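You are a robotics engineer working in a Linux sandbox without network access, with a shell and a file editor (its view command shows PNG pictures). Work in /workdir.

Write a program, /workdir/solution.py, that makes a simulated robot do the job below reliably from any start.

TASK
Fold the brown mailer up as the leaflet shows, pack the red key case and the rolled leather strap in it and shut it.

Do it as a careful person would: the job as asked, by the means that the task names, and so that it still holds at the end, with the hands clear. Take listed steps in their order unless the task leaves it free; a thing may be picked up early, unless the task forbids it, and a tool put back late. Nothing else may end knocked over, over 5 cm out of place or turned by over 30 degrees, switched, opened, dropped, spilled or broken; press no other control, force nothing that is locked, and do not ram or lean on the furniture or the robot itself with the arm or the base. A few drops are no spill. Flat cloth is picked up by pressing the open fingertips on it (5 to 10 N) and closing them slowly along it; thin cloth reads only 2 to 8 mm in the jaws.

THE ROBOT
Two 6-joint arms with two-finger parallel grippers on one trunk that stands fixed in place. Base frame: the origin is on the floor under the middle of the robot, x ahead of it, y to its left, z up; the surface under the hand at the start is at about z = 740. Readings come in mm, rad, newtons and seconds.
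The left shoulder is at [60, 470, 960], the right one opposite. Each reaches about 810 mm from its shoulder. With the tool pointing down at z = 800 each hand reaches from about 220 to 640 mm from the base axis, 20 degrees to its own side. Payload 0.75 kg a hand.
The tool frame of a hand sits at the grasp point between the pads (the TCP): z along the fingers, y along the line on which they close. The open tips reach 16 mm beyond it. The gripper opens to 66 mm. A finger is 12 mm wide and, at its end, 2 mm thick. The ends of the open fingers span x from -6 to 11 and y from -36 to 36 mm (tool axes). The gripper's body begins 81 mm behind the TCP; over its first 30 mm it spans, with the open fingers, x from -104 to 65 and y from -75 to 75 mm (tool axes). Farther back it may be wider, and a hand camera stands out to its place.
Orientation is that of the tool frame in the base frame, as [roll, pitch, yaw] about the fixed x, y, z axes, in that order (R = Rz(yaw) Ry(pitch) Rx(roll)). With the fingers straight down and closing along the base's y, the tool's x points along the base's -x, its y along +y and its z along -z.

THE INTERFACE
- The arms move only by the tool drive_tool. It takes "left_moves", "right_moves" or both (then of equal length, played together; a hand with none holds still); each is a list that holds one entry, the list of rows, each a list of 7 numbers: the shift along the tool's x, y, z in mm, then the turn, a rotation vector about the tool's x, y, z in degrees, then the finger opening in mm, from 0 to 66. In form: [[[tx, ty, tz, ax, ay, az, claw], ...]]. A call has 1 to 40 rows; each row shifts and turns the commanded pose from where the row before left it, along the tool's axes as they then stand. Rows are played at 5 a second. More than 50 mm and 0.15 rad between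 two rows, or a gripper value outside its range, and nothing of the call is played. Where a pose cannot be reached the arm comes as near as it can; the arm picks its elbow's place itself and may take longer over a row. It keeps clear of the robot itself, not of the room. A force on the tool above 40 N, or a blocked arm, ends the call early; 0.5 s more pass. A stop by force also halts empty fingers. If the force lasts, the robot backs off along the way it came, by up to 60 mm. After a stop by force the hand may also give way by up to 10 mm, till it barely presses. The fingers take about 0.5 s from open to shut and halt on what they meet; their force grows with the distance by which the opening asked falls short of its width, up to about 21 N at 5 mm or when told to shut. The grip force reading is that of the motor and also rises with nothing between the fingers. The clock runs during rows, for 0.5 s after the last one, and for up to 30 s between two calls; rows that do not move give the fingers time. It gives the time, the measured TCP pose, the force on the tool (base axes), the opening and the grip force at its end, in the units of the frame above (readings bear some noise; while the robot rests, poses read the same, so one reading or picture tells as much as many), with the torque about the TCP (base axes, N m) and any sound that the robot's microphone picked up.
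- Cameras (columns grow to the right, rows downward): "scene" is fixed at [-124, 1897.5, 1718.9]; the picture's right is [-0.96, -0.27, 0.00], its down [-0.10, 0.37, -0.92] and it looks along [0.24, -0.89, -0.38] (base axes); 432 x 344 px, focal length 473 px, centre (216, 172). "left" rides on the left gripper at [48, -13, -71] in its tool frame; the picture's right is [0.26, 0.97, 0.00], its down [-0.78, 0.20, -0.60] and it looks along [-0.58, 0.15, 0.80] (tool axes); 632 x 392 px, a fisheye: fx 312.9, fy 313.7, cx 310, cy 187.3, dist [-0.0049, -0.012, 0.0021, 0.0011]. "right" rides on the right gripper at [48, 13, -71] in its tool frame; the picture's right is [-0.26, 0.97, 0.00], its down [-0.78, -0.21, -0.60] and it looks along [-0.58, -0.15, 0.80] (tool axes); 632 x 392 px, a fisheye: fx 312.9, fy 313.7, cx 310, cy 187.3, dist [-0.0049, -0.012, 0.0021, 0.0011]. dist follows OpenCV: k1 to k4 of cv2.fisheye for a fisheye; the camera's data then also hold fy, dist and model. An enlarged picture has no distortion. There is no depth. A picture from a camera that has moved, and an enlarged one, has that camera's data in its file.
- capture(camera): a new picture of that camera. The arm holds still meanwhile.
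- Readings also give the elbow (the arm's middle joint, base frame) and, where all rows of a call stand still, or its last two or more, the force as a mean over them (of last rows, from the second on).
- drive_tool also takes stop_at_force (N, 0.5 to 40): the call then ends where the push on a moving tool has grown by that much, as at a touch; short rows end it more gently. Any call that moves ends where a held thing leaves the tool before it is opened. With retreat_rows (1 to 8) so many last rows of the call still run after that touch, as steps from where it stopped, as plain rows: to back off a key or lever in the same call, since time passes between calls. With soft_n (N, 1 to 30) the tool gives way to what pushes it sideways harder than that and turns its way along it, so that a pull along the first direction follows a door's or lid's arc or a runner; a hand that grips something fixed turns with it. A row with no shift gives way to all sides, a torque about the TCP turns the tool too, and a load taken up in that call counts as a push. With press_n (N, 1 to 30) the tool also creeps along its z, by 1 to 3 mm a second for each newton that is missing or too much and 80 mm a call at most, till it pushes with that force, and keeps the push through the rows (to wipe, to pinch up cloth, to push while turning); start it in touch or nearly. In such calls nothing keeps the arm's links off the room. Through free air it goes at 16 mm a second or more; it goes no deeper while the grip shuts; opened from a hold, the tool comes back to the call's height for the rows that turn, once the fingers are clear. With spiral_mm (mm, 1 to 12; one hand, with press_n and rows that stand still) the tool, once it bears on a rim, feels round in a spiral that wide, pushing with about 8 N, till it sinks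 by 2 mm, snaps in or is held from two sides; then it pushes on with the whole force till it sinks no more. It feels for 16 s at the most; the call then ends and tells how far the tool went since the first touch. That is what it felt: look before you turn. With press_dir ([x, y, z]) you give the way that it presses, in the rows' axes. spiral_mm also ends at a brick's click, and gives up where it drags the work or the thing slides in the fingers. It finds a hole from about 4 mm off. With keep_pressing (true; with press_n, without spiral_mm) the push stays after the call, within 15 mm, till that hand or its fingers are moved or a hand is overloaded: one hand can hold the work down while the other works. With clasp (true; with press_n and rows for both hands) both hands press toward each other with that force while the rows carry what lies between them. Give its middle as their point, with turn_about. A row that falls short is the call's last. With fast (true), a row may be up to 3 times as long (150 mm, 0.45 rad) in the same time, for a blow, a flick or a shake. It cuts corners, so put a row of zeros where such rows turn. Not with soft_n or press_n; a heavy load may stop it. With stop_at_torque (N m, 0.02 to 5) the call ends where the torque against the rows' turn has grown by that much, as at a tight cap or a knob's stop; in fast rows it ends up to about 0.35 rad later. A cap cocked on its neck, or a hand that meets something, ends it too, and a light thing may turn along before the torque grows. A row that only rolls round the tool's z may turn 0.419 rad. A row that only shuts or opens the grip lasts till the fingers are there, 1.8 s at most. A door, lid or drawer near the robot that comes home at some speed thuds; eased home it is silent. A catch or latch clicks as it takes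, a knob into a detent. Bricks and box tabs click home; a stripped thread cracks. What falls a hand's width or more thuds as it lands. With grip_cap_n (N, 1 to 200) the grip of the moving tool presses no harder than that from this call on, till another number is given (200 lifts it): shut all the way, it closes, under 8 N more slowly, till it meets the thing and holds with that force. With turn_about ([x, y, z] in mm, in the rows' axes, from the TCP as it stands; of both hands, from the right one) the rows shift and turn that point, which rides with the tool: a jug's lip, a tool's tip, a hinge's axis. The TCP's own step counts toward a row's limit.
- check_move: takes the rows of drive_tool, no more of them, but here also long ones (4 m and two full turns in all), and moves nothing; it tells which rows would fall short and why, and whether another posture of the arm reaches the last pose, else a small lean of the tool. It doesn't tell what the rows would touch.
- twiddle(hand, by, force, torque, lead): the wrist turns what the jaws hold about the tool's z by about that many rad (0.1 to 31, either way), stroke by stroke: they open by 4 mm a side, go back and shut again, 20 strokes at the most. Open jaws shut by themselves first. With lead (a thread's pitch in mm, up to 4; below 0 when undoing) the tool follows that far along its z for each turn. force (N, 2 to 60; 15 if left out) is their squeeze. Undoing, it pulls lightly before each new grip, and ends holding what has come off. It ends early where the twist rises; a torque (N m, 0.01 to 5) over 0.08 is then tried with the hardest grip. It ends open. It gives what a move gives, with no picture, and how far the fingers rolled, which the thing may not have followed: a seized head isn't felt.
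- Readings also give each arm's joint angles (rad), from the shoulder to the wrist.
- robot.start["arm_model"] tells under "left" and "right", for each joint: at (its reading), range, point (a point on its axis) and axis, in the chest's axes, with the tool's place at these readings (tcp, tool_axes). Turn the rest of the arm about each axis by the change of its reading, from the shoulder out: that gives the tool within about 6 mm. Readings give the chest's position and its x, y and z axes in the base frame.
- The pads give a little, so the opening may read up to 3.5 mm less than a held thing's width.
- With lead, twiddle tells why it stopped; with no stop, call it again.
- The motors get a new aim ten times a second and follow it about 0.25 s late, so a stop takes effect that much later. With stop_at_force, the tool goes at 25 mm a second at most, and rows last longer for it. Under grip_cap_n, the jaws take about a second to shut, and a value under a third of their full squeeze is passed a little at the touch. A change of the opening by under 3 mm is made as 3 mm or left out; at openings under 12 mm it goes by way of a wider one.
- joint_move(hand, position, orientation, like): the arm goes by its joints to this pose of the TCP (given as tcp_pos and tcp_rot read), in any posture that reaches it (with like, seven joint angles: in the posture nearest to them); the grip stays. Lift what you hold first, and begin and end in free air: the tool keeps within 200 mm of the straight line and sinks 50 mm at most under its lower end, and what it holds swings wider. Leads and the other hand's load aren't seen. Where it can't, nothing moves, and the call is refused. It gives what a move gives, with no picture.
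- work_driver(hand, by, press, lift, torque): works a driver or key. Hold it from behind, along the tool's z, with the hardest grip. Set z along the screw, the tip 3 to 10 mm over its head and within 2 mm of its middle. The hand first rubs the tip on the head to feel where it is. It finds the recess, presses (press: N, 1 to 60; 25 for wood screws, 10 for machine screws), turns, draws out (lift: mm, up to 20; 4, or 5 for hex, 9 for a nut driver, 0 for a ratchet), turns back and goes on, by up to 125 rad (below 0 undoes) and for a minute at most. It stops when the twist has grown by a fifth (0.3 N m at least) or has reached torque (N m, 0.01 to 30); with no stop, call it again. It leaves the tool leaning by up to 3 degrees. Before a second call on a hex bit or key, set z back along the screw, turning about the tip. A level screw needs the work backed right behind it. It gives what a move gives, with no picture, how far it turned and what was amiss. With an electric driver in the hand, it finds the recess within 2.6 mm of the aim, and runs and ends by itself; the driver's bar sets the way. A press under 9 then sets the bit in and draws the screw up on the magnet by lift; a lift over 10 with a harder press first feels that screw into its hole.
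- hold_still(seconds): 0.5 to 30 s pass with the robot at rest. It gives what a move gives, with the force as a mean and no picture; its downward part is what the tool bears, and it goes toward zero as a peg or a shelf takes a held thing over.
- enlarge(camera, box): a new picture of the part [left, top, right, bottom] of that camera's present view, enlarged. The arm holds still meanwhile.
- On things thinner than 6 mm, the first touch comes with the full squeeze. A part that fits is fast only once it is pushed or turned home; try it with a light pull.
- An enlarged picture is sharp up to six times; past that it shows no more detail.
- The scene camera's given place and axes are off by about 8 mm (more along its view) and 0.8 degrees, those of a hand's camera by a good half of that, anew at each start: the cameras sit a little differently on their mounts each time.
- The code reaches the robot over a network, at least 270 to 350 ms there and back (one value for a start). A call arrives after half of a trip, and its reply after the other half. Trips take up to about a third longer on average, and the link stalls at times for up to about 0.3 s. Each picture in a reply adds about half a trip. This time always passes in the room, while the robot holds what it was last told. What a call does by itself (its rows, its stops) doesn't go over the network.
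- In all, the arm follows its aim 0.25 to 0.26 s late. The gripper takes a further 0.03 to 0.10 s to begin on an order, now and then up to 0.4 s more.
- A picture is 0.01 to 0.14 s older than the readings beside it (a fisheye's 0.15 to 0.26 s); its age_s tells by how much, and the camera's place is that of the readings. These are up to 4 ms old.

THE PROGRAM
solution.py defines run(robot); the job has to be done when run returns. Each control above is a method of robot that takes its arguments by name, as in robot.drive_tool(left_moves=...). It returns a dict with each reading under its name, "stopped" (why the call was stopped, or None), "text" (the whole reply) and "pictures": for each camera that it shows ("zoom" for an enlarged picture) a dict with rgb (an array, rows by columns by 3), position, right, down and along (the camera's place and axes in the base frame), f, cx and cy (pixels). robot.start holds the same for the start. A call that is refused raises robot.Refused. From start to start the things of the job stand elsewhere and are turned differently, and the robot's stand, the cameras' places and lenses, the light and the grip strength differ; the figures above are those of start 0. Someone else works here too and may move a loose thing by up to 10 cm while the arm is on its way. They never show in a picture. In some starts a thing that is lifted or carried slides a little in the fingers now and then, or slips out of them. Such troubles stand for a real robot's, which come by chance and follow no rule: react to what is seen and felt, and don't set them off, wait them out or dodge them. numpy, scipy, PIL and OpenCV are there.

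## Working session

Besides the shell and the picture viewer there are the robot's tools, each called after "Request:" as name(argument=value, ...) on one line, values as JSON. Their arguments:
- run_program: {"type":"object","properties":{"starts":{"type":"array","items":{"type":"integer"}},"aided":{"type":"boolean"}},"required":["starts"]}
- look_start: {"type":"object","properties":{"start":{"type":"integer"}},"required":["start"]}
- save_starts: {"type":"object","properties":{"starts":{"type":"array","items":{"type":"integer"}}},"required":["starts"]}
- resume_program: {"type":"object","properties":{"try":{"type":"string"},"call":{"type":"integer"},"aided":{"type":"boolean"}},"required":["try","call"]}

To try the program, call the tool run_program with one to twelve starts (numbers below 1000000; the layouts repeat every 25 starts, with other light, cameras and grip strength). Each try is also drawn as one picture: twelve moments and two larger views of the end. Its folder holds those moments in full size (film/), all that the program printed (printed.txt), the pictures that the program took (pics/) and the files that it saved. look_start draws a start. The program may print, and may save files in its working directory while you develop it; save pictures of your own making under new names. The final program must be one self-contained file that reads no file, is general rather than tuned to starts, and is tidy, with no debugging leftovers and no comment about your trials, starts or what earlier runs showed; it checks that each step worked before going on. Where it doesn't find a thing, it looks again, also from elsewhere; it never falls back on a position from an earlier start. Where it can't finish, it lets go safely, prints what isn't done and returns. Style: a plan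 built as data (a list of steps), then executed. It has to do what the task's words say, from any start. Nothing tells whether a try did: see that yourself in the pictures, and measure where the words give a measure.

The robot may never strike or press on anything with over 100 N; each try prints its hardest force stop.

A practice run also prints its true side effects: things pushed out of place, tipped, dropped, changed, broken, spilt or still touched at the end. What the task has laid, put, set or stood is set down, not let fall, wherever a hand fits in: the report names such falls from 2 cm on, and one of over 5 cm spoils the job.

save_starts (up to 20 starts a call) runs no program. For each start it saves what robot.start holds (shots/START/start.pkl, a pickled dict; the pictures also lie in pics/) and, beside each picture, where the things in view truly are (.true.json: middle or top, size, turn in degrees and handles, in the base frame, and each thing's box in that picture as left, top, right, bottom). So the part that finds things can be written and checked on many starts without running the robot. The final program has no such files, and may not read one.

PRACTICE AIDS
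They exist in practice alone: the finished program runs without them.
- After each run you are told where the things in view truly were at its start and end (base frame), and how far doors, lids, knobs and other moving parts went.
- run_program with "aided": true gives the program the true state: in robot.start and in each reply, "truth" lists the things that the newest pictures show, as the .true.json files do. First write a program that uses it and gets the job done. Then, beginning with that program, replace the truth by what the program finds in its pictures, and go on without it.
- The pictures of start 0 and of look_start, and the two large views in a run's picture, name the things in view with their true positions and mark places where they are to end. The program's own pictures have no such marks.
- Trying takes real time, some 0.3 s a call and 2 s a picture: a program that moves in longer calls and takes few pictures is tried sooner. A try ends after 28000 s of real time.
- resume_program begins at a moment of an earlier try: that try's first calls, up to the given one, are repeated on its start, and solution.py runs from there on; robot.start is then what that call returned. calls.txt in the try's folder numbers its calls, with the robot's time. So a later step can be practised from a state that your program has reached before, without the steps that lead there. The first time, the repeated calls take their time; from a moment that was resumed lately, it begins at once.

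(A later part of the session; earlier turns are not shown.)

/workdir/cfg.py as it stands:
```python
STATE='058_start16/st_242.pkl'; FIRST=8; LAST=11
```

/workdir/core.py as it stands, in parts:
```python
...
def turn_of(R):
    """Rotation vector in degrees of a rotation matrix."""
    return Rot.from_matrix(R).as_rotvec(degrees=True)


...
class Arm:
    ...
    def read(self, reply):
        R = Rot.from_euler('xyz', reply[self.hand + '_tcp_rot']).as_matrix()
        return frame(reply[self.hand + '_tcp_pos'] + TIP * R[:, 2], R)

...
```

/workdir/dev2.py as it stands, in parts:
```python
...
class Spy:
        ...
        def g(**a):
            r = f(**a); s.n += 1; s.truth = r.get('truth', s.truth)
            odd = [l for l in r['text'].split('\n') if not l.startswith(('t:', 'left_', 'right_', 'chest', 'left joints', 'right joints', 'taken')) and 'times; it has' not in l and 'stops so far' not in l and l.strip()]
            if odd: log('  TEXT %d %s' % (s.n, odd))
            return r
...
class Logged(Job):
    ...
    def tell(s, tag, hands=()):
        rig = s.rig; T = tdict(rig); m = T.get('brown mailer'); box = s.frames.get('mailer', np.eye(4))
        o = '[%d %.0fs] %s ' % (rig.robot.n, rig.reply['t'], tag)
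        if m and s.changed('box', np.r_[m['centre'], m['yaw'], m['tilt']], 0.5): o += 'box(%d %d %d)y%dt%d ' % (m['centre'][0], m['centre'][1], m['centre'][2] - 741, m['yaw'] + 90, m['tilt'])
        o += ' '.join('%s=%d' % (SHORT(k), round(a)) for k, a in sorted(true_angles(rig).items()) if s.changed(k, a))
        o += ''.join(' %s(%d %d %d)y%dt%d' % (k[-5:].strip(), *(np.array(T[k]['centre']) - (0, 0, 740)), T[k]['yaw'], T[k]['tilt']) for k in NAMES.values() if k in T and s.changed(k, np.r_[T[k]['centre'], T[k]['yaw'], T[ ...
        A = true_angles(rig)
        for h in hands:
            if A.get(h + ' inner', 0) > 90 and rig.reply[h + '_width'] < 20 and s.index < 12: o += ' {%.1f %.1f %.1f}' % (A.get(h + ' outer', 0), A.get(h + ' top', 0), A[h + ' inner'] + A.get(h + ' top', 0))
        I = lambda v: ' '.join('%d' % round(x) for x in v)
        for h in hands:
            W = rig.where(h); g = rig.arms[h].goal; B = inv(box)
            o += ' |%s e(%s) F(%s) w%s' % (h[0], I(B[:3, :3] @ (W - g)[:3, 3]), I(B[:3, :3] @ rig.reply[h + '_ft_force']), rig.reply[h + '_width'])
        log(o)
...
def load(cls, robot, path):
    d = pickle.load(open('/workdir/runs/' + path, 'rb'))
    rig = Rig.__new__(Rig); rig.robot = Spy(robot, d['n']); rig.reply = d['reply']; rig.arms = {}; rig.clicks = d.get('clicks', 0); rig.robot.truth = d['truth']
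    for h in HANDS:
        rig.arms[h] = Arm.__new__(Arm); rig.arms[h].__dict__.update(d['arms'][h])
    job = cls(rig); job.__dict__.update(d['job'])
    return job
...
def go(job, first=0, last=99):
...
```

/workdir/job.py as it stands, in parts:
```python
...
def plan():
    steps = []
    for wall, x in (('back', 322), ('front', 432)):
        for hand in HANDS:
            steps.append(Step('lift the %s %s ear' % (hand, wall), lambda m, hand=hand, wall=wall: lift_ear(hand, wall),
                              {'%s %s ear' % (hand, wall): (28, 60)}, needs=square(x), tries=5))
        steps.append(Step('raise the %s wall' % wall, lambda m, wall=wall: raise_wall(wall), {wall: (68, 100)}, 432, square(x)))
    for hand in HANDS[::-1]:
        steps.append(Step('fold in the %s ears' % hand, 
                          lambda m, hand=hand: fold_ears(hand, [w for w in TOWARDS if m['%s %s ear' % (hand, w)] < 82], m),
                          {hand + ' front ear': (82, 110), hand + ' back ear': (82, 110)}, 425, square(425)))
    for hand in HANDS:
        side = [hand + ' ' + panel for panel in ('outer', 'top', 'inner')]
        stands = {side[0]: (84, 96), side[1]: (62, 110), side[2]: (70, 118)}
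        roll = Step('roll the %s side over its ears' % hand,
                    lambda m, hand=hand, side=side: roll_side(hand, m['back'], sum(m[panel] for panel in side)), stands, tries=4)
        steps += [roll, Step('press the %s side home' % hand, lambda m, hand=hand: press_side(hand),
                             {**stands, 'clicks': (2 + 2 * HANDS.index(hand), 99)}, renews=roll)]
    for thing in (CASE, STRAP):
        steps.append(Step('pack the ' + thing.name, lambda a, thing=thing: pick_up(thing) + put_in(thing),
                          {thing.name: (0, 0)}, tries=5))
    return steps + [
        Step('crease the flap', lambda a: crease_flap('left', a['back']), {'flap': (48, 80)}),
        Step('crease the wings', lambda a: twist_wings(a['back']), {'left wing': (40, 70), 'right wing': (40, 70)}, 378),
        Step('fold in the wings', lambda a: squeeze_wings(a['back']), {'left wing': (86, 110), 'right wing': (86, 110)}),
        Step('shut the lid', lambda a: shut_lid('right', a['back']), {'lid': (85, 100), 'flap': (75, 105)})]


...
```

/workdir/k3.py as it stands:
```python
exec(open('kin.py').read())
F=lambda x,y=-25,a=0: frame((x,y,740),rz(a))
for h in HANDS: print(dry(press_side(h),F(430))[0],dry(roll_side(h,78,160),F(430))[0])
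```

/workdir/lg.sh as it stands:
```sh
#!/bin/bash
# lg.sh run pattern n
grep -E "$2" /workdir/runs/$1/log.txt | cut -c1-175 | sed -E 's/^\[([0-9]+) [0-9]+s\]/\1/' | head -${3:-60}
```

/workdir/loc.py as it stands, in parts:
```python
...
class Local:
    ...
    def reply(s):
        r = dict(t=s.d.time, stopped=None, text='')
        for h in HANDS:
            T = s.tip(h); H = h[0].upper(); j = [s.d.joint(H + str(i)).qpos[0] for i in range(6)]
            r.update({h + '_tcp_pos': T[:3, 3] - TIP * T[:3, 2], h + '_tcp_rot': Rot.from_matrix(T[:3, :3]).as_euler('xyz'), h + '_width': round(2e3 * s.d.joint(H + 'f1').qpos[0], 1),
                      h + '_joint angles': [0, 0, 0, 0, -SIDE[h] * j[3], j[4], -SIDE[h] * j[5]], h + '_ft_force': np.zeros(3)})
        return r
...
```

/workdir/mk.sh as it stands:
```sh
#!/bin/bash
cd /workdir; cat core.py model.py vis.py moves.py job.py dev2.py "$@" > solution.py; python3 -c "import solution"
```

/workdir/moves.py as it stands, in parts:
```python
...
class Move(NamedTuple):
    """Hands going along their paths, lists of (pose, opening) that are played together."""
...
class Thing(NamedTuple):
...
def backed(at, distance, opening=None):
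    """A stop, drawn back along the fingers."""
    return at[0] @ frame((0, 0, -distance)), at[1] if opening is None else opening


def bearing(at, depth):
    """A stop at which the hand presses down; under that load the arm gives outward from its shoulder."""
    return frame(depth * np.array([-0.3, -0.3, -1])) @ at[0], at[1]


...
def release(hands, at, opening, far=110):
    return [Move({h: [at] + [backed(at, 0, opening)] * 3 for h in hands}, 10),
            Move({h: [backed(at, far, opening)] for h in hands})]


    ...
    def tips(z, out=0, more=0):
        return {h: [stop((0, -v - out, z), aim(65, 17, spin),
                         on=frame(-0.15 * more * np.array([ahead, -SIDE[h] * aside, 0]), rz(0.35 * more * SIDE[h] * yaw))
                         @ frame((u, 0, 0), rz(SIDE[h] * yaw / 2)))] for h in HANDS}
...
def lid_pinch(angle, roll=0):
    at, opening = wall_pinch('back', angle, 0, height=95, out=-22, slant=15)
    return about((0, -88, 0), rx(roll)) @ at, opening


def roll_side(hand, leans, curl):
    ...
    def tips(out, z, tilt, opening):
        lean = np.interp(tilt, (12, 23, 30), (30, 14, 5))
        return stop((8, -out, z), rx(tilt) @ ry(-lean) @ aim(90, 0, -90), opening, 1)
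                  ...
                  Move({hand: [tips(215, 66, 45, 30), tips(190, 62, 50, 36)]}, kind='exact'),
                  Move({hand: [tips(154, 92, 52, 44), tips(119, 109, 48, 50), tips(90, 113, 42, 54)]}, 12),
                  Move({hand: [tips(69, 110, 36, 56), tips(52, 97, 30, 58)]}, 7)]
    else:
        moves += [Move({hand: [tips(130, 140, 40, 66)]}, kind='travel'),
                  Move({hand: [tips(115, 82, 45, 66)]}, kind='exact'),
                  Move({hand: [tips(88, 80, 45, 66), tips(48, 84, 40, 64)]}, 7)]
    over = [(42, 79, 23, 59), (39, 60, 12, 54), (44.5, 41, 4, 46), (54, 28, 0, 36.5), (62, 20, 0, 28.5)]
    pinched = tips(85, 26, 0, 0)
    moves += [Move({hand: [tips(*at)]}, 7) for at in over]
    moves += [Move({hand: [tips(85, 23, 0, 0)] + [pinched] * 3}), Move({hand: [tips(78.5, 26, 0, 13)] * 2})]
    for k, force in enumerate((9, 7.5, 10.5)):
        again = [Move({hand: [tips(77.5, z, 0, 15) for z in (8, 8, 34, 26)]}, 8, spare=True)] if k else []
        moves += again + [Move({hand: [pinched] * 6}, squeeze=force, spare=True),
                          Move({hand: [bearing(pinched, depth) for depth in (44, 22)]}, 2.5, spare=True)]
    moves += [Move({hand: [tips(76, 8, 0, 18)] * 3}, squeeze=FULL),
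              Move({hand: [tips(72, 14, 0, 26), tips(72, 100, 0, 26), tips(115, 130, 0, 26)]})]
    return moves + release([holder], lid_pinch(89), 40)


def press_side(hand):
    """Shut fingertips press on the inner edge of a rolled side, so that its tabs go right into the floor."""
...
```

Request:
run_program(starts=[1,5,6,7], aided=true)

```text
start 1: the program ran to its end; ended at 831 s after 359 calls; force stops 0; side effects: none; picture: runs/061_start1/film.png
truly, at the start (base frame, mm): brown mailer middle [312.0, -113.0, 741.0], turned -57.0 degrees; red key case middle [307.0, -436.0, 748.0], turned -81.0 degrees; brown mailer inside top [315.0, -111.0, 743.0], turned -57.0 degrees; rolled leather strap middle [320.0, 283.0, 751.0], turned -90.0 degrees; brown mailer left back ear middle [323.0, 24.0, 741.0], turned to 0.0 degrees (shut 90.0, open 0.0); brown mailer left lid wing middle [400.0, 63.0, 741.0], turned to 0.0 degrees (shut 90.0, open 0.0); brown mailer back wall middle [384.0, -67.0, 741.0], turned to -0.0 degrees (shut 90.0, open 0.0); brown mailer right inner wall middle [415.0, -272.0, 741.0], turned to 0.0 degrees (shut 90.0, open 0.0); brown mailer left outer wall middle [247.0, -12.0, 741.0], turned to -0.0 degrees (shut 90.0, open 0.0); brown mailer lid middle [454.0, -21.0, 741.0], turned to -0.0 degrees (shut 90.0, open 0.0); brown mailer left wall top middle [228.0, 17.0, 741.0], turned to 0.0 degrees (shut 90.0, open 0.0); brown mailer right wall top middle [396.0, -243.0, 741.0], turned to 0.0 degrees (shut 90.0, open 0.0); brown mailer left inner wall middle [209.0, 46.0, 741.0], turned to 0.0 degrees (shut 90.0, open 0.0); brown mailer right outer wall middle [377.0, -214.0, 741.0], turned to -0.0 degrees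 (shut 90.0, open 0.0); brown mailer tuck flap middle [522.0, 22.0, 741.0], turned to -0.0 degrees (shut 90.0, open 0.0); brown mailer right front ear middle [300.0, -250.0, 741.0], turned to -0.0 degrees (shut 90.0, open 0.0)
truly, at the end (base frame, mm): brown mailer middle [411.0, -18.0, 741.0], turned -88.0 degrees; red key case middle [307.0, -436.0, 748.0], turned -81.0 degrees; brown mailer inside top [415.0, -18.0, 743.0], turned -88.0 degrees; rolled leather strap middle [320.0, 283.0, 751.0], turned -90.0 degrees; brown mailer left wall top middle [405.0, 109.0, 794.0], turned to 43.9 degrees (shut 90.0, open 0.0); brown mailer left inner wall middle [406.0, 79.0, 806.0], turned to 68.2 degrees (shut 90.0, open 0.0); brown mailer left front ear middle [371.0, 67.0, 775.0], turned to 87.8 degrees (shut 90.0, open 0.0); brown mailer right front ear middle [379.0, -103.0, 775.0], turned to 93.5 degrees (shut 90.0, open 0.0); brown mailer left lid wing middle [483.0, 86.0, 855.0], turned to 0.2 degrees (shut 90.0, open 0.0); brown mailer left outer wall middle [406.0, 90.0, 766.0], turned to 51.6 degrees (shut 90.0, open 0.0); brown mailer right lid wing middle [492.0, -114.0, 855.0], turned to 0.9 degrees (shut 90.0, open 0.0); brown mailer right inner wall middle [419.0, -207.0, 742.0], turned to -0.0 degrees (shut 90.0, open 0.0); brown mailer right wall top middle [417.0, -172.0, 742.0], turned to 0.0 degrees (shut 90.0, open 0.0); brown mailer left back ear middle [444.0, 69.0, 776.0], turned to 89.5 degrees (shut 90.0, open 0.0); brown mailer right outer wall middle [416.0, -138.0, 742.0], turned to 0.0 degrees (shut 90.0, open 0.0); brown mailer right back ear middle [451.0, -100.0, 776.0], turned to 93.1 degrees (shut 90.0, open 0.0)
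truly, parts that move: brown mailer left back ear turns from 90 (shut) to 0 (open) degrees: 0 at the start, -37.1 to 172 on the way, 89.5 at the end; brown mailer left lid wing turns from 90 (shut) to 0 (open) degrees: 0 at the start, 0 to 0.3 on the way, 0.2 at the end; brown mailer back wall turns from 90 (shut) to 0 (open) degrees: -0 at the start, -0.1 to 149.8 on the way, 78 at the end; brown mailer right inner wall turns from 90 (shut) to 0 (open) degrees: 0 at the start, 0 to 0 on the way, -0 at the end; brown mailer left outer wall turns from 90 (shut) to 0 (open) degrees: -0 at the start, -0.2 to 90.5 on the way, 51.6 at the end; brown mailer lid turns from 90 (shut) to 0 (open) degrees: -0 at the start, -0.3 to 2.3 on the way, 1.1 at the end; brown mailer left wall top turns from 90 (shut) to 0 (open) degrees: 0 at the start, -0.1 to 79.2 on the way, 43.9 at the end; brown mailer right wall top turns from 90 (shut) to 0 (open) degrees: 0 at the start, 0 to 0.1 on the way, 0 at the end
  after s8 {'left outer': 51, 'left top': 44, 'left inner': 66}
  after s8 {'left outer': 51, 'left top': 44, 'left inner': 68}
  after s8 {'left outer': 52, 'left top': 44, 'left inner': 68}
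  after s8 {'left outer': 52, 'left top': 44, 'left inner': 68}
GAVE UP at 8 cannot roll the left side over its ears

start 5: the program ran to its end; ended at 846 s after 412 calls; force stops 1, the hardest at 40 N; side effects: order strap was dropped, not set down; rolled leather strap was let fall 8 cm into its place; picture: runs/061_start5/film.png
truly, at the start (base frame, mm): brown mailer middle [310.0, -104.0, 741.0], turned -97.0 degrees; red key case middle [397.0, -346.0, 748.0], turned 103.0 degrees; brown mailer inside top [314.0, -105.0, 743.0], turned -97.0 degrees; rolled leather strap middle [370.0, 283.0, 751.0], turned -90.0 degrees; brown mailer right back ear middle [380.0, -223.0, 741.0], turned to 0.0 degrees (shut 90.0, open 0.0); brown mailer right lid wing middle [466.0, -225.0, 741.0], turned to 0.0 degrees (shut 90.0, open 0.0); brown mailer right wall top middle [291.0, -258.0, 741.0], turned to 0.0 degrees (shut 90.0, open 0.0); brown mailer right inner wall middle [286.0, -292.0, 741.0], turned to 0.0 degrees (shut 90.0, open 0.0); brown mailer right outer wall middle [295.0, -223.0, 741.0], turned to -0.0 degrees (shut 90.0, open 0.0); brown mailer back wall middle [395.0, -115.0, 741.0], turned to -0.0 degrees (shut 90.0, open 0.0); brown mailer lid middle [479.0, -126.0, 741.0], turned to -0.0 degrees (shut 90.0, open 0.0); brown mailer left front ear middle [241.0, 15.0, 741.0], turned to -0.0 degrees (shut 90.0, open 0.0); brown mailer left wall top middle [330.0, 50.0, 741.0], turned to 0.0 degrees (shut 90.0, open 0.0); brown mailer left outer wall middle [326.0, 15.0, 741.0], turned to -0.0 degrees (shut 90.0, open 0.0); brown mailer left inner wall middle [335.0, 84.0, 741.0], turned to 0.0 degrees (shut 90.0, open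 0.0); brown mailer right front ear middle [213.0, -201.0, 741.0], turned to -0.0 degrees (shut 90.0, open 0.0)
truly, at the end (base frame, mm): brown mailer middle [431.0, -26.0, 741.0], turned -89.0 degrees; red key case middle [432.0, -63.0, 751.0], turned -179.0 degrees; brown mailer inside top [435.0, -26.0, 743.0], turned -89.0 degrees; rolled leather strap middle [402.0, 147.0, 751.0], turned -85.0 degrees; brown mailer left lid wing middle [482.0, 75.0, 857.0], turned to 0.1 degrees (shut 90.0, open 0.0); brown mailer left wall top middle [429.0, 59.0, 804.0], turned to 92.9 degrees (shut 90.0, open 0.0); brown mailer right lid wing middle [486.0, -125.0, 857.0], turned to 1.1 degrees (shut 90.0, open 0.0); brown mailer right wall top middle [433.0, -111.0, 804.0], turned to 93.1 degrees (shut 90.0, open 0.0); brown mailer left outer wall middle [429.0, 62.0, 773.0], turned to 89.6 degrees (shut 90.0, open 0.0); brown mailer left inner wall middle [429.0, 55.0, 773.0], turned to 86.4 degrees (shut 90.0, open 0.0); brown mailer right outer wall middle [433.0, -115.0, 773.0], turned to 89.6 degrees (shut 90.0, open 0.0); brown mailer right inner wall middle [433.0, -108.0, 773.0], turned to 86.2 degrees (shut 90.0, open 0.0); brown mailer tuck flap middle [484.0, -25.0, 937.0], turned to 0.0 degrees (shut 90.0, open 0.0); brown mailer front wall middle [377.0, -27.0, 773.0], turned to 89.3 degrees (shut 90.0, open 0.0); brown mailer lid middle [485.0, -25.0, 857.0], turned to 0.1 degrees (shut 90.0, open 0.0); brown mailer back wall middle [485.0, -25.0, 773.0], turned to 90.3 degrees (shut 90.0, open 0.0)
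truly, parts that move: brown mailer right back ear turns from 90 (shut) to 0 (open) degrees: 0 at the start, -37.7 to 172 on the way, 89.7 at the end; brown mailer right lid wing turns from 90 (shut) to 0 (open) degrees: 0 at the start, 0 to 1.5 on the way, 1.1 at the end; brown mailer right wall top turns from 90 (shut) to 0 (open) degrees: 0 at the start, -0.1 to 99.3 on the way, 93.1 at the end; brown mailer right inner wall turns from 90 (shut) to 0 (open) degrees: 0 at the start, -0.1 to 109.8 on the way, 86.2 at the end; brown mailer right outer wall turns from 90 (shut) to 0 (open) degrees: -0 at the start, -0 to 90.5 on the way, 89.6 at the end; brown mailer back wall turns from 90 (shut) to 0 (open) degrees: -0 at the start, -0 to 149.8 on the way, 90.3 at the end; brown mailer lid turns from 90 (shut) to 0 (open) degrees: -0 at the start, -1.9 to 2.3 on the way, 0.1 at the end; brown mailer left front ear turns from 90 (shut) to 0 (open) degrees: -0 at the start, -37.5 to 172 on the way, 89.5 at the end
roll the right side over its ears: the arm was stopped: stopped in row 19 (right hand): the force on the tool passed its limit at 40 N (the readings are from after the stop); the commanded pose is now the measured one
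  let go at s10 294
pack the leather strap: the left hand cannot reach [428.  10. 839.], joints [-59.  76.  -1.  21.  95. 123.]
  let go at s13 344
  after s13 {'leather strap': 1}
pack the leather strap: the left hand cannot reach [428.  10. 839.], joints [-59.  76.  -1.  21.  95. 123.]
  let go at s13 360
  after s13 {'leather strap': 1}
pack the leather strap: the left hand cannot reach [428.  10. 839.], joints [-59.  76.  -1.  21.  95. 123.]
  let go at s13 376
  after s13 {'leather strap': 1}
pack the leather strap: the left hand cannot reach [428.  10. 839.], joints [-59.  76.  -1.  21.  95. 123.]
  let go at s13 392
  after s13 {'leather strap': 1}
pack the leather strap: the left hand cannot reach [428.  10. 839.], joints [-59.  76.  -1.  21.  95. 123.]
  let go at s13 408
  after s13 {'leather strap': 1}
GAVE UP at 13 cannot pack the leather strap

start 6: the program ran to its end; ended at 858 s after 403 calls; force stops 0; side effects: order strap was dropped, not set down; rolled leather strap was let fall 9 cm into its place; picture: runs/061_start6/film.png
truly, at the start (base frame, mm): brown mailer middle [361.0, -91.0, 741.0], turned -105.0 degrees; red key case middle [373.0, -435.0, 748.0], turned 72.0 degrees; brown mailer inside top [365.0, -92.0, 743.0], turned -105.0 degrees; rolled leather strap middle [370.0, 283.0, 751.0], turned -90.0 degrees; brown mailer right back ear middle [414.0, -218.0, 741.0], turned to 0.0 degrees (shut 90.0, open 0.0); brown mailer right wall top middle [320.0, -240.0, 741.0], turned to 0.0 degrees (shut 90.0, open 0.0); brown mailer right outer wall middle [330.0, -207.0, 741.0], turned to -0.0 degrees (shut 90.0, open 0.0); brown mailer right inner wall middle [312.0, -274.0, 741.0], turned to 0.0 degrees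 (shut 90.0, open 0.0); brown mailer right lid wing middle [498.0, -232.0, 741.0], turned to 0.0 degrees (shut 90.0, open 0.0); brown mailer back wall middle [443.0, -113.0, 741.0], turned to -0.0 degrees (shut 90.0, open 0.0); brown mailer right front ear middle [251.0, -174.0, 741.0], turned to -0.0 degrees (shut 90.0, open 0.0); brown mailer left front ear middle [308.0, 36.0, 741.0], turned to -0.0 degrees (shut 90.0, open 0.0); brown mailer lid middle [524.0, -135.0, 741.0], turned to -0.0 degrees (shut 90.0, open 0.0); brown mailer left outer wall middle [392.0, 25.0, 741.0], turned to -0.0 degrees (shut 90.0, open 0.0); brown mailer left wall top middle [401.0, 59.0, 741.0], turned to 0.0 degrees (shut 90.0, open 0.0); brown mailer front wall middle [279.0, -69.0, 741.0], turned to 0.0 degrees (shut 90.0, open 0.0)
truly, at the end (base frame, mm): brown mailer middle [435.0, -26.0, 741.0], turned -90.0 degrees; red key case middle [441.0, -60.0, 751.0], turned 179.0 degrees; brown mailer inside top [439.0, -26.0, 743.0], turned -90.0 degrees; rolled leather strap middle [412.0, 142.0, 751.0], turned -91.0 degrees; brown mailer left lid wing middle [489.0, 74.0, 857.0], turned to 0.0 degrees (shut 90.0, open 0.0); brown mailer right lid wing middle [488.0, -126.0, 857.0], turned to 0.1 degrees (shut 90.0, open 0.0); brown mailer left wall top middle [435.0, 59.0, 804.0], turned to 92.7 degrees (shut 90.0, open 0.0); brown mailer right wall top middle [435.0, -111.0, 804.0], turned to 93.2 degrees (shut 90.0, open 0.0); brown mailer left outer wall middle [435.0, 62.0, 773.0], turned to 89.6 degrees (shut 90.0, open 0.0); brown mailer right outer wall middle [435.0, -115.0, 773.0], turned to 89.6 degrees (shut 90.0, open 0.0); brown mailer left inner wall middle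 [435.0, 55.0, 773.0], turned to 86.6 degrees (shut 90.0, open 0.0); brown mailer right inner wall middle [435.0, -108.0, 773.0], turned to 86.1 degrees (shut 90.0, open 0.0); brown mailer tuck flap middle [488.0, -26.0, 937.0], turned to -0.0 degrees (shut 90.0, open 0.0); brown mailer lid middle [489.0, -26.0, 857.0], turned to 0.1 degrees (shut 90.0, open 0.0); brown mailer front wall middle [381.0, -26.0, 773.0], turned to 89.4 degrees (shut 90.0, open 0.0); brown mailer back wall middle [489.0, -26.0, 773.0], turned to 90.2 degrees (shut 90.0, open 0.0)
truly, parts that move: brown mailer right back ear turns from 90 (shut) to 0 (open) degrees: 0 at the start, -37 to 172 on the way, 89.5 at the end; brown mailer right wall top turns from 90 (shut) to 0 (open) degrees: 0 at the start, 0 to 99.2 on the way, 93.2 at the end; brown mailer right outer wall turns from 90 (shut) to 0 (open) degrees: -0 at the start, -0 to 90.5 on the way, 89.6 at the end; brown mailer right inner wall turns from 90 (shut) to 0 (open) degrees: 0 at the start, 0 to 108.5 on the way, 86.1 at the end; brown mailer right lid wing turns from 90 (shut) to 0 (open) degrees: 0 at the start, 0 to 0.1 on the way, 0.1 at the end; brown mailer back wall turns from 90 (shut) to 0 (open) degrees: -0 at the start, -0 to 150 on the way, 90.2 at the end; brown mailer right front ear turns from 90 (shut) to 0 (open) degrees: -0 at the start, -37 to 172 on the way, 89.5 at the end; brown mailer left front ear turns from 90 (shut) to 0 (open) degrees: -0 at the start, -36.8 to 172 on the way, 89.5 at the end
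pack the leather strap: the left hand cannot reach [425.   4. 848.], joints [-61.  75.  -1.  25.  94. 120.]
  let go at s13 342
  after s13 {'leather strap': 1}
pack the leather strap: the left hand cannot reach [425.   4. 848.], joints [-61.  75.  -1.  25.  94. 120.]
  let go at s13 356
  after s13 {'leather strap': 1}
pack the leather strap: the left hand cannot reach [425.   4. 848.], joints [-61.  75.  -1.  25.  94. 120.]
  let go at s13 372
  after s13 {'leather strap': 1}
pack the leather strap: the left hand cannot reach [425.   4. 848.], joints [-61.  75.  -1.  25.  94. 120.]
  let go at s13 386
  after s13 {'leather strap': 1}
pack the leather strap: the left hand cannot reach [425.   4. 848.], joints [-61.  75.  -1.  25.  94. 120.]
  let go at s13 399
  after s13 {'leather strap': 1}
GAVE UP at 13 cannot pack the leather strap

start 7: the program ran to its end; ended at 967 s after 425 calls; force stops 0; side effects: none; picture: runs/061_start7/film.png
truly, at the start (base frame, mm): brown mailer middle [345.0, -129.0, 741.0], turned -123.0 degrees; red key case middle [355.0, -436.0, 748.0], turned 169.0 degrees; brown mailer inside top [348.0, -131.0, 743.0], turned -123.0 degrees; rolled leather strap middle [370.0, 283.0, 751.0], turned -90.0 degrees; brown mailer left front ear middle [335.0, 8.0, 741.0], turned to -0.0 degrees (shut 90.0, open 0.0); brown mailer left wall top middle [430.0, 0.0, 741.0], turned to 0.0 degrees (shut 90.0, open 0.0); brown mailer left outer wall middle [411.0, -29.0, 741.0], turned to -0.0 degrees (shut 90.0, open 0.0); brown mailer left inner wall middle [449.0, 29.0, 741.0], turned to 0.0 degrees (shut 90.0, open 0.0); brown mailer right lid wing middle [431.0, -306.0, 741.0], turned to 0.0 degrees (shut 90.0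, open 0.0); brown mailer front wall middle [274.0, -82.0, 741.0], turned to 0.0 degrees (shut 90.0, open 0.0); brown mailer right back ear middle [355.0, -266.0, 741.0], turned to 0.0 degrees (shut 90.0, open 0.0); brown mailer tuck flap middle [553.0, -267.0, 741.0], turned to -0.0 degrees (shut 90.0, open 0.0); brown mailer left back ear middle [475.0, -85.0, 741.0], turned to 0.0 degrees (shut 90.0, open 0.0); brown mailer lid middle [487.0, -223.0, 741.0], turned to -0.0 degrees (shut 90.0, open 0.0); brown mailer back wall middle [417.0, -176.0, 741.0], turned to -0.0 degrees (shut 90.0, open 0.0); brown mailer right wall top middle [260.0, -258.0, 741.0], turned to 0.0 degrees (shut 90.0, open 0.0)
truly, at the end (base frame, mm): brown mailer right wall top middle [384.0, -112.0, 804.0], turned to 93.0 degrees (shut 90.0, open 0.0); brown mailer left wall top middle [377.0, 58.0, 804.0], turned to 92.2 degrees (shut 90.0, open 0.0); brown mailer left outer wall middle [377.0, 62.0, 773.0], turned to 89.6 degrees (shut 90.0, open 0.0); brown mailer right outer wall middle [384.0, -115.0, 773.0], turned to 89.6 degrees (shut 90.0, open 0.0); brown mailer right lid wing middle [385.0, -103.0, 780.0], turned to 92.6 degrees (shut 90.0, open 0.0); brown mailer left lid wing middle [379.0, 49.0, 780.0], turned to 92.5 degrees (shut 90.0, open 0.0); brown mailer right inner wall middle [384.0, -108.0, 773.0], turned to 86.4 degrees (shut 90.0, open 0.0); brown mailer left inner wall middle [377.0, 55.0, 773.0], turned to 87.1 degrees (shut 90.0, open 0.0); brown mailer lid middle [381.0, -27.0, 803.0], turned to 90.9 degrees (shut 90.0, open 0.0); brown mailer front wall middle [326.0, -29.0, 773.0], turned to 89.3 degrees (shut 90.0, open 0.0)
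truly, parts that move: brown mailer left front ear turns from 90 (shut) to 0 (open) degrees: -0 at the start, -37.6 to 172 on the way, 89.5 at the end; brown mailer left wall top turns from 90 (shut) to 0 (open) degrees: 0 at the start, 0 to 94.1 on the way, 92.2 at the end; brown mailer left outer wall turns from 90 (shut) to 0 (open) degrees: -0 at the start, -0 to 90.5 on the way, 89.6 at the end; brown mailer left inner wall turns from 90 (shut) to 0 (open) degrees: 0 at the start, 0 to 111.5 on the way, 87.1 at the end; brown mailer right lid wing turns from 90 (shut) to 0 (open) degrees: 0 at the start, -0.3 to 172 on the way, 92.6 at the end; brown mailer front wall turns from 90 (shut) to 0 (open) degrees: 0 at the start, 0 to 150 on the way, 89.3 at the end; brown mailer right back ear turns from 90 (shut) to 0 (open) degrees: 0 at the start, -37.2 to 172 on the way, 89.5 at the end; brown mailer tuck flap turns from 90 (shut) to 0 (open) degrees: -0 at the start, -0.4 to 116.4 on the way, 88.7 at the end
all done 966
```

```bash
cd /workdir; ./lg.sh 061_start1 's8 (0t|4f|1[4-9]p)|s8.*\{' 22; echo; ./lg.sh 061_start5 's10 2[1-9]|LET' 7; for s in 5 6 7; do echo; ./lg.sh 061_start$s 's8.*(\{|front=)|click' 14 | cut -c1-110; done; ./lg.sh 061_start1 'q0 4|survey' 4
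```

```text
213 s8 0t  |r e(0 -1 0) F(-8 -2 4) w50.0
218 s8 4f box(423 -20 1)y0t0 back=91 lid=1 |r e(2 -1 0) F(10 3 -6) w1.9
233 s8 14p box(426 -21 3)y1t2 back=89 Linner=3 Louter=86 Ltop=4 |l e(-1 1 1) F(-7 5 2) w53.6
234 s8 15p Linner=13 Louter=90 Ltop=35 |l e(3 1 3) F(-7 7 3) w56.6
235 s8 16p box(425 -21 2)y1t2 front=80 Ltop=67 |l e(1 2 1) F(-2 3 4) w59.6
236 s8 17p box(426 -22 2)y1t2 LfrontE=96 Linner=28 Ltop=77 |l e(2 -1 3) F(-3 6 5) w53.6
237 s8 18p box(426 -21 3)y1t2 Linner=53 Ltop=79 |l e(0 -2 2) F(-4 7 3) w45.9
238 s8 19p box(425 -21 3)y1t2 LbackE=93 LfrontE=89 Linner=71 Louter=88 Ltop=78 |l e(-1 -4 2) F(-3 4 3) w37.7
240 s8 21p box(423 -19 6)y1t1 back=91 LbackE=90 Linner=113 Louter=90 Ltop=67 {90.1 67.0 180.0} |l e(-3 -1 -4) F(6 -10 -8) w8.1
241 s8 22p box(424 -18 6)y0t1 Linner=110 {89.9 67.3 177.6} |l e(-3 0 -2) F(6 -10 -7) w13.3
242 s8 23p Linner=112 {90.1 67.8 179.9} |l e(-2 0 -2) F(4 -7 0) w8.5
243 s8 24p box(420 -17 4)y1t2 Linner=110 Ltop=70 {90.0 70.4 180.1} |l e(0 -6 6) F(0 -1 0) w8.9
244 s8 25p box(425 -20 4)y0t2 Ltop=68 {89.9 68.0 177.7} |l e(-3 -1 -1) F(-2 2 4) w14.8
245 s8 26p box(425 -19 4)y0t2 Linner=112 {90.1 68.3 180.0} |l e(-4 -1 -1) F(-1 1 3) w8.5
246 s8 27p box(423 -20 4)y0t2 Linner=108 Ltop=72 {90.0 72.4 180.1} |l e(2 -8 13) F(-1 2 2) w8.5
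247 s8 28p box(426 -21 5)y0t2 Linner=110 Ltop=68 {89.9 67.6 177.3} |l e(-4 -2 -1) F(-2 1 4) w15.5
248 s8 29p Linner=112 {90.1 68.0 180.0} |l e(-3 -2 -1) F(0 -1 5) w8.5
249 s8 30p box(423 -20 5)y0t3 Linner=108 Ltop=72 {90.0 72.3 180.2} |l e(0 -8 10) F(0 0 0) w8.5
250 s8 31p box(426 -23 5)y0t3  {89.9 71.4 179.1} |l e(-2 -3 1) F(-6 8 5) w18.5
254 s8 0t  |l e(-3 -1 0) F(7 -7 -1) w65.9 |r e(1 0 2) F(7 4 0) w65.9
257 s8 0t  |r e(-1 -2 -1) F(-8 -2 3) w50.0
264 s8 4f box(423 -21 1)y1t0 back=90 |r e(2 1 2) F(8 2 -6) w1.9

291 s10 21p box(432 -27 3)y1t2 RbackE=90 RfrontE=90 Rinner=110 Rtop=70 {90.0 70.3 180.1} |r e(1 -1 3) F(5 6 -4) w8.6
292 s10 22p box(432 -28 3)y1t2  {89.9 69.5 178.7} |r e(1 -2 3) F(4 6 -4) w12.6
293 s10 23p  {90.0 70.4 180.1} |r e(1 -2 3) F(1 3 0) w8.6
  LET GO
  LET GO
  LET GO
  LET GO

229 s8 11p box(421 -29 1)y1t1 back=90 front=80 Linner=1 Louter=36 Ltop=1 |l e(0 2 -3) F(7 -5 -5) w60.1
235 s8 17p front=81 LfrontE=95 Linner=28 Ltop=79 |l e(3 0 1) F(-5 8 4) w53.6
238 s8 20p front=83 LfrontE=90 Linner=73 Louter=89 Ltop=88 |l e(-2 -2 1) F(0 0 4) w28.4
239 s8 21p box(420 -27 4)y0t1 back=91 LbackE=90 Linner=111 Ltop=69 {90.0 69.3 180.0} |l e(-2 0 -3) F(7 -11 -6)
240 s8 22p box(421 -26 4)y1t1 front=82 Linner=106 {89.7 69.6 176.1} |l e(-2 0 -3) F(2 -4 -1) w13.7
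241 s8 23p box(422 -27 4)y1t2 Linner=111 {90.0 69.1 180.1} |l e(-2 0 -3) F(3 -4 1) w8.6
242 s8 24p box(417 -25 4)y1t2 Linner=104 Ltop=77 {89.8 76.8 180.3} |l e(0 -5 5) F(-1 2 -2) w9.0
243 s8 25p box(422 -29 4)y0t2  {89.8 76.1 180.2} |l e(0 2 -2) F(-2 4 4) w15.1
244 s8 26p box(422 -27 4)y0t2  {89.8 75.7 180.2} |l e(-2 1 -3) F(-2 3 2) w8.6
  TEXT 245 ['heard: click, click']
245 s8 27p box(417 -26 4)y0t2 front=87 Linner=100 Ltop=80 {90.0 80.2 180.4} |l e(1 -5 6) F(0 1 -1) w8.6
246 s8 31p box(423 -31 4)y0t2  {89.6 79.4 179.2} |l e(-1 -1 1) F(-6 9 6) w17.6
  TEXT 294 ['heard: click, click', 'stopped in row 19 (right hand): the force on the tool passed its limit at 

231 s8 13e box(432 -26 2)y0t1 front=80 |l e(0 0 0) F(-5 2 4) w36.0
234 s8 16p box(433 -26 3)y0t2 front=81 Ltop=68 |l e(2 5 0) F(-3 6 4) w59.8
236 s8 18p front=83 Linner=45 Ltop=85 |l e(0 -1 2) F(-4 7 5) w46.0
239 s8 21p box(431 -25 5)y0t1 LbackE=90 Linner=111 Ltop=69 {90.2 68.8 180.0} |l e(-3 2 -5) F(6 -10 -9) w8.2
240 s8 22p box(430 -24 5)y0t1 Linner=107 {89.7 69.5 176.4} |l e(-4 2 -3) F(3 -5 -6) w13.5
241 s8 23p box(431 -24 5)y0t1 Linner=111 {90.0 69.4 180.1} |l e(-3 3 -3) F(5 -10 -1) w9.0
242 s8 24p box(429 -24 4)y0t2 Linner=108 Ltop=73 {89.9 72.6 180.1} |l e(-1 -3 6) F(-2 2 -2) w9.0
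243 s8 25p box(434 -27 4)y-1t2 Linner=105 Ltop=74 {89.8 74.1 179.5} |l e(-2 2 -3) F(-2 4 4) w15.0
244 s8 26p box(433 -26 4)y-1t2  {90.0 74.1 180.2} |l e(-3 2 -3) F(-3 4 4) w8.5
  TEXT 245 ['heard: click, click']
245 s8 27p box(430 -25 4)y0t2 back=91 front=84 Linner=100 Ltop=80 {90.0 79.9 180.4} |l e(2 -5 12) F(-3 4 0) w8
246 s8 31p box(433 -29 4)y0t2 front=87 {89.7 79.2 179.2} |l e(0 1 2) F(-6 8 6) w18.5
  TEXT 292 ['heard: click, click']

224 s8 13e box(428 -23 2)y-1t1 front=80 |l e(-1 0 -1) F(5 -2 -7) w35.6
227 s8 16p box(429 -23 2)y-1t2 front=81 Ltop=65 |l e(3 2 1) F(1 0 4) w59.6
230 s8 19p box(429 -26 2)y-1t1 front=82 LfrontE=94 Linner=64 |l e(1 -2 3) F(-5 8 4) w36.0
232 s8 21p box(426 -23 4)y-1t1 LbackE=90 Linner=112 Ltop=68 {90.1 68.5 180.0} |l e(-2 2 -4) F(7 -9 -7) w8.0
233 s8 22p box(427 -22 3)y-1t1 Linner=107 {89.7 69.5 176.4} |l e(-3 2 -4) F(4 -5 -6) w13.2
234 s8 23p box(428 -22 3)y-1t1 Linner=111 {90.0 69.1 180.0} |l e(-2 2 -3) F(5 -8 0) w8.8
235 s8 24p box(425 -21 3)y-1t1 Linner=108 Ltop=72 {89.9 72.3 180.1} |l e(0 -3 4) F(-1 1 0) w8.8
236 s8 25p box(428 -23 3)y-1t2  {89.8 71.6 179.0} |l e(0 1 0) F(-1 0 4) w14.8
237 s8 26p box(429 -24 3)y-1t2  {90.0 71.6 180.1} |l e(0 1 -1) F(-3 5 6) w8.4
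238 s8 27p box(426 -23 3)y-1t2 Linner=102 Ltop=79 {89.7 78.6 180.3} |l e(6 -5 15) F(-4 4 2) w8.4
239 s8 28p box(428 -23 4)y-1t2 Ltop=76 {89.7 76.5 179.2} |l e(1 2 -2) F(-2 4 3) w15.6
240 s8 29p box(428 -24 4)y-1t2 Linner=104 {90.0 75.8 180.3} |l e(1 1 -2) F(-3 5 3) w8.4
  TEXT 241 ['heard: click, click']
241 s8 30p box(425 -23 4)y-1t2 front=86 Linner=100 Ltop=80 {89.8 80.1 180.4} |l e(5 -4 12) F(-3 3 1) w8.4
37 survey box(312 -113 0)y33t0  case(307 -436 8)y-81t0 strap(320 283 11)y-90t0
45 q0 4p  |l e(-2 -3 -2) F(0 0 -6) w0.0 |r e(0 -1 -2) F(-1 -1 -7) w0.0
```

```bash
cd /workdir && grep -E '^\[(25[0-4]|27[0-9]|28[0-4]) ' runs/061_start1/log.txt | cut -c1-170; grep -E 's8 (31|32|33|34)p' runs/061_start1/log.txt | tail -6 | cut -c1-170; grep -E '^gauge|^left|^right' runs/061_start1/log.txt
```

```text
[250 562s] s8 31p box(426 -23 5)y0t3  {89.9 71.4 179.1} |l e(-2 -3 1) F(-6 8 5) w18.5
[251 564s] s8 32p box(427 -21 5)y0t3 back=88 front=78 Linner=67 Louter=52 Ltop=44 |l e(-1 -1 0) F(5 -10 -3) w26.3
[252 566s] s8 33p box(424 -20 0)y1t0 back=78 front=80 |r e(2 -3 -1) F(-8 -2 3) w40.0
[253 568s] s8 34p box(424 -21 0)y0t0  |r e(3 -2 -1) F(8 2 -6) w40.0
[254 572s] s8 0t  |l e(-3 -1 0) F(7 -7 -1) w65.9 |r e(1 0 2) F(7 4 0) w65.9
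[270 602s] s8 8p box(422 -22 1)y1t1 Louter=80 |l e(1 2 1) F(-6 9 0) w59.2
[271 604s] s8 9p box(423 -22 1)y1t1 Linner=68 Louter=83 Ltop=45 |l e(3 2 3) F(-5 9 3) w54.0
[272 606s] s8 10p Linner=82 Louter=86 Ltop=50 |l e(3 0 5) F(-5 9 3) w46.2
[273 607s] s8 11p Linner=90 Louter=88 Ltop=58 |l e(2 -2 5) F(-6 10 3) w36.3
[274 609s] s8 12p box(422 -22 1)y1t0 Linner=97 Ltop=63 |l e(1 -1 4) F(-1 -1 5) w29.6
[275 611s] s8 13p box(421 -20 3)y1t0 Linner=113 Louter=90 Ltop=67 {90.1 67.4 180.0} |l e(-1 1 -2) F(5 -9 -10) w8.1
[276 612s] s8 14p box(421 -19 2)y1t1 Ltop=65 {89.9 65.0 176.6} |l e(-1 0 0) F(4 -7 -7) w13.3
[277 615s] s8 15p box(421 -19 3)y1t1 Linner=114 {90.1 65.9 179.8} |l e(-1 1 1) F(2 -4 0) w8.5
[278 622s] s8 16p box(417 -18 2)y1t1 front=82 Linner=112 Ltop=68 {90.0 68.2 179.9} |l e(1 -4 6) F(0 -2 0) w8.9
[279 625s] s8 17p box(421 -19 2)y1t1 Linner=110 Ltop=65 {89.7 65.0 174.5} |l e(-1 -1 1) F(-4 4 3) w14.8
[280 627s] s8 18p box(423 -21 2)y1t1 Linner=114 {90.1 66.1 179.9} |l e(1 -1 1) F(-5 7 3) w8.1
[281 634s] s8 19p box(420 -20 2)y1t1 Linner=111 Ltop=70 {90.0 69.5 180.1} |l e(6 -6 16) F(-1 3 2) w8.5
[282 637s] s8 20p box(422 -19 3)y1t1 Linner=108 Ltop=64 {89.6 64.5 172.9} |l e(1 -1 2) F(-1 0 4) w15.9
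[283 640s] s8 21p box(423 -21 3)y1t1 Linner=114 Ltop=66 {90.2 65.9 179.9} |l e(2 -1 2) F(1 -1 3) w8.5
[284 647s] s8 22p box(418 -19 3)y1t1 Linner=111 Ltop=69 {90.0 69.1 180.0} |l e(2 -5 8) F(0 0 0) w8.5
[250 562s] s8 31p box(426 -23 5)y0t3  {89.9 71.4 179.1} |l e(-2 -3 1) F(-6 8 5) w18.5
[251 564s] s8 32p box(427 -21 5)y0t3 back=88 front=78 Linner=67 Louter=52 Ltop=44 |l e(-1 -1 0) F(5 -10 -3) w26.3
[252 566s] s8 33p box(424 -20 0)y1t0 back=78 front=80 |r e(2 -3 -1) F(-8 -2 3) w40.0
[253 568s] s8 34p box(424 -21 0)y0t0  |r e(3 -2 -1) F(8 2 -6) w40.0
left [ 0.1 -0.1  0.1 -1.9 -2.4 -6.2] [-0.8 -1.   2.4] [ -0.6  -4.1 -10.7   0.1   0.3   0.1]
right [-0.2  0.   0.4 -2.1  0.5  0.5] [ 0.8  1.  -0.2] [-0.4 -2.6 -1.6  0.2 -0.1 -0. ]
gauge [ 1.7 -3.9  0. ] yaw -0.5
```

```bash
cd /workdir && cp moves.py old/moves_061.py && python3 - <<'E'
s = open('moves.py').read()
a = s.index("    pinched = tips(85, 26, 0, 0)")
b = s.index("    return moves + release([holder], lid_pinch(89), 40)\n\n\ndef press_side")
s = s[:a] + '''    def rocked(angle, opening=0):
        return tips(85 + 0.36 * angle + opening / 2, 26, -angle, 0)[0], opening
    moves += [Move({hand: [tips(*at)]}, 7) for at in over]
    moves += [Move({hand: [tips(85, 23, 0, 0)] + [rocked(0)] * 3}),
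              Move({hand: [bearing(rocked(0), 16)]}, 5),
              *[Move({hand: [bearing(rocked(a), 16)]}, 3) for a in (4, 8, 12, 16, 20)],
              Move({hand: [rocked(16)]}, 5),
              Move({hand: [(rocked(16)[0], 36)] * 3}),
              Move({hand: [backed(rocked(16), 70, 36), tips(110, 130, 0, 36)]})]
''' + s[b:]
open('moves.py', 'w').write(s)
s = open('dev2.py').read()
s = s.replace("rig.reply[h + '_width'] < 20 and s.index < 12", "rig.reply[h + '_width'] < 40 and s.index < 12 and ('left' if s.index < 10 else 'right') == h")
s = s.replace("""            o += ' |%s e(%s)""", """            if getattr(s, 'fine', 0): o += ' r(%s)' % I(B[:3, :3] @ turn_of(W[:3, :3] @ g[:3, :3].T))
            o += ' |%s e(%s)""")
open('dev2.py', 'w').write(s)
E
grep -n '^== 8' runs/061_start1/log.txt; cat > r2.py <<'E'
def run(robot):
    job = load(Aided, robot, STATE); job.fine = 1; go(job, FIRST, LAST)
E
echo "STATE='061_start1/st_212.pkl'; FIRST=8; LAST=9" > cfg.py; sed -i "s/stands, tries=4)/stands, tries=1)/" job.py; ./mk.sh cfg.py r2.py; python3 k3.py
```

```text
141:== 8 roll the left side over its ears (call 212)
margin 20@2l pitch 61@2l step 4@1l margin 13@19l pitch 28@8l step 7@8l
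margin 20@2r pitch 53@2r step 3@1r margin 12@2l pitch 22@9r step 8@9r
```

Request:
resume_program(try="061_start1", call=212, aided=true)

```text
start 1: the program ran to its end; ended at 549 s after 41 calls; force stops 0; side effects: none; picture: runs/062_start1/film.png
truly, at the start (base frame, mm): brown mailer middle [312.0, -113.0, 741.0], turned -57.0 degrees; red key case middle [307.0, -436.0, 748.0], turned -81.0 degrees; brown mailer inside top [315.0, -111.0, 743.0], turned -57.0 degrees; rolled leather strap middle [320.0, 283.0, 751.0], turned -90.0 degrees; brown mailer left back ear middle [323.0, 24.0, 741.0], turned to 0.0 degrees (shut 90.0, open 0.0); brown mailer left lid wing middle [400.0, 63.0, 741.0], turned to 0.0 degrees (shut 90.0, open 0.0); brown mailer back wall middle [384.0, -67.0, 741.0], turned to -0.0 degrees (shut 90.0, open 0.0); brown mailer right inner wall middle [415.0, -272.0, 741.0], turned to 0.0 degrees (shut 90.0, open 0.0); brown mailer left outer wall middle [247.0, -12.0, 741.0], turned to -0.0 degrees (shut 90.0, open 0.0); brown mailer lid middle [454.0, -21.0, 741.0], turned to -0.0 degrees (shut 90.0, open 0.0); brown mailer left wall top middle [228.0, 17.0, 741.0], turned to 0.0 degrees (shut 90.0, open 0.0); brown mailer right wall top middle [396.0, -243.0, 741.0], turned to 0.0 degrees (shut 90.0, open 0.0); brown mailer left inner wall middle [209.0, 46.0, 741.0], turned to 0.0 degrees (shut 90.0, open 0.0); brown mailer right outer wall middle [377.0, -214.0, 741.0], turned to -0.0 degrees (shut 90.0, open 0.0); brown mailer tuck flap middle [522.0, 22.0, 741.0], turned to -0.0 degrees (shut 90.0, open 0.0); brown mailer right front ear middle [300.0, -250.0, 741.0], turned to -0.0 degrees (shut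 90.0, open 0.0)
truly, at the end (base frame, mm): brown mailer middle [422.0, -10.0, 741.0], turned -89.0 degrees; red key case middle [307.0, -436.0, 748.0], turned -81.0 degrees; brown mailer inside top [426.0, -10.0, 743.0], turned -89.0 degrees; rolled leather strap middle [320.0, 283.0, 751.0], turned -90.0 degrees; brown mailer left inner wall middle [420.0, 88.0, 808.0], turned to 64.0 degrees (shut 90.0, open 0.0); brown mailer left wall top middle [420.0, 118.0, 794.0], turned to 44.9 degrees (shut 90.0, open 0.0); brown mailer left front ear middle [385.0, 75.0, 775.0], turned to 89.1 degrees (shut 90.0, open 0.0); brown mailer left lid wing middle [497.0, 91.0, 855.0], turned to 0.2 degrees (shut 90.0, open 0.0); brown mailer left outer wall middle [420.0, 98.0, 766.0], turned to 50.9 degrees (shut 90.0, open 0.0); brown mailer right front ear middle [388.0, -94.0, 775.0], turned to 93.8 degrees (shut 90.0, open 0.0); brown mailer right lid wing middle [500.0, -109.0, 855.0], turned to 1.2 degrees (shut 90.0, open 0.0); brown mailer right inner wall middle [425.0, -199.0, 744.0], turned to 1.1 degrees (shut 90.0, open 0.0); brown mailer right wall top middle [425.0, -165.0, 742.0], turned to 1.2 degrees (shut 90.0, open 0.0); brown mailer left back ear middle [458.0, 76.0, 776.0], turned to 89.5 degrees (shut 90.0, open 0.0); brown mailer right outer wall middle [424.0, -130.0, 742.0], turned to 0.6 degrees (shut 90.0, open 0.0); brown mailer right back ear middle [460.0, -93.0, 776.0], turned to 93.4 degrees (shut 90.0, open 0.0)
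truly, parts that move: brown mailer left back ear turns from 90 (shut) to 0 (open) degrees: 0 at the start, -37.1 to 172 on the way, 89.5 at the end; brown mailer left lid wing turns from 90 (shut) to 0 (open) degrees: 0 at the start, 0 to 0.3 on the way, 0.2 at the end; brown mailer back wall turns from 90 (shut) to 0 (open) degrees: -0 at the start, -0.1 to 149.8 on the way, 78 at the end; brown mailer right inner wall turns from 90 (shut) to 0 (open) degrees: 0 at the start, 0 to 1.1 on the way, 1.1 at the end; brown mailer left outer wall turns from 90 (shut) to 0 (open) degrees: -0 at the start, -0.2 to 90.5 on the way, 50.9 at the end; brown mailer lid turns from 90 (shut) to 0 (open) degrees: -0 at the start, -0.3 to 4.3 on the way, 1.1 at the end; brown mailer left wall top turns from 90 (shut) to 0 (open) degrees: 0 at the start, -0.1 to 80.7 on the way, 44.9 at the end; brown mailer right wall top turns from 90 (shut) to 0 (open) degrees: 0 at the start, 0 to 1.2 on the way, 1.2 at the end
  after s8 {'left outer': 51, 'left top': 45, 'left inner': 64}
GAVE UP at 8 cannot roll the left side over its ears
```

```bash
cd /workdir; ./lg.sh 062_start1 '^==|\{|TEXT|BAD|LET|top=[4-9]' 60
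```

```text
== 8 roll the left side over its ears (call 212)
228 s8 10p box(424 -21 1)y1t1 Linner=6 Louter=78 Ltop=7 r(0 0 0) |l e(0 2 0) F(-8 6 0) w59.9
232 s8 14p box(425 -20 2)y0t2 Linner=4 Louter=86 Ltop=4 r(0 0 0) |l e(0 1 0) F(-6 5 2) w53.6
234 s8 16p box(425 -20 2)y1t2 front=80 Ltop=68 r(0 0 0) |l e(0 2 0) F(-3 5 4) w59.9
235 s8 17p box(426 -20 2)y1t2 LfrontE=96 Linner=27 Ltop=78 r(0 0 0) |l e(1 -1 3) F(-4 6 5) w53.6
236 s8 18p box(426 -20 3)y1t2 Linner=49 Ltop=81 r(0 0 0) |l e(1 -2 3) F(-4 8 4) w45.9
237 s8 19p box(424 -22 3)y1t1 front=82 LbackE=93 LfrontE=89 Linner=71 Louter=88 Ltop=79 r(0 0 0) |l e(-1 -3 1) F(-5 7 4) w36.6
238 s8 20p box(425 -21 3)y0t2 back=90 LbackE=91 Linner=82 Ltop=80 r(0 0 0) |l e(-1 -1 1) F(1 -3 4) w28.9
239 s8 21p box(423 -18 5)y0t1 LbackE=90 Linner=112 Louter=90 Ltop=68 {90.1 68.2 180.1} r(0 0 0) |l e(-3 0 -4) F(8 -11 -7) w8.1
240 s8 22p box(423 -19 3)y0t2  {90.3 67.9 180.0} r(-1 -1 0) |l e(2 -5 10) F(-1 -2 13) w8.1
241 s8 23p Linner=110 Ltop=70 {90.3 70.3 180.1} r(-1 -1 1) |l e(2 -7 10) F(-3 7 8) w8.5
242 s8 24p box(424 -20 3)y1t2 Linner=108 Ltop=73 {90.4 72.6 180.2} r(-3 -1 2) |l e(2 -9 10) F(-3 6 11) w9.2
243 s8 25p box(425 -21 3)y2t1 Linner=106 Ltop=74 {90.4 74.1 180.2} r(-4 -2 3) |l e(2 -11 13) F(-4 7 9) w9.6
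244 s8 26p box(426 -21 3)y2t2 Linner=104 Ltop=76 {90.4 76.4 180.3} r(-5 -2 3) |l e(2 -13 14) F(-3 6 12) w11.8
245 s8 27p box(426 -21 4)y2t2 Linner=102 Ltop=78 {90.4 78.2 180.3} r(-5 -2 3) |l e(2 -13 14) F(-4 7 12) w15.2
246 s8 28p box(429 -17 10)y1t6 Linner=110 Ltop=70 {90.4 70.2 180.1} r(-3 -1 2) |l e(2 -6 10) F(5 -9 2) w9.6
247 s8 29p box(426 -11 11)y1t6  {89.9 69.3 178.8} r(-1 0 0) |l e(1 -4 8) F(2 -3 0) w35.5
248 s8 30p box(421 -9 14)y1t7 back=88 front=80 Linner=64 Louter=52 Ltop=45 lid=4 r(0 0 0) |l e(0 1 1) F(7 -8 -3) w35.5
  BAD {'left outer': 51, 'left top': 45, 'left inner': 64}
```

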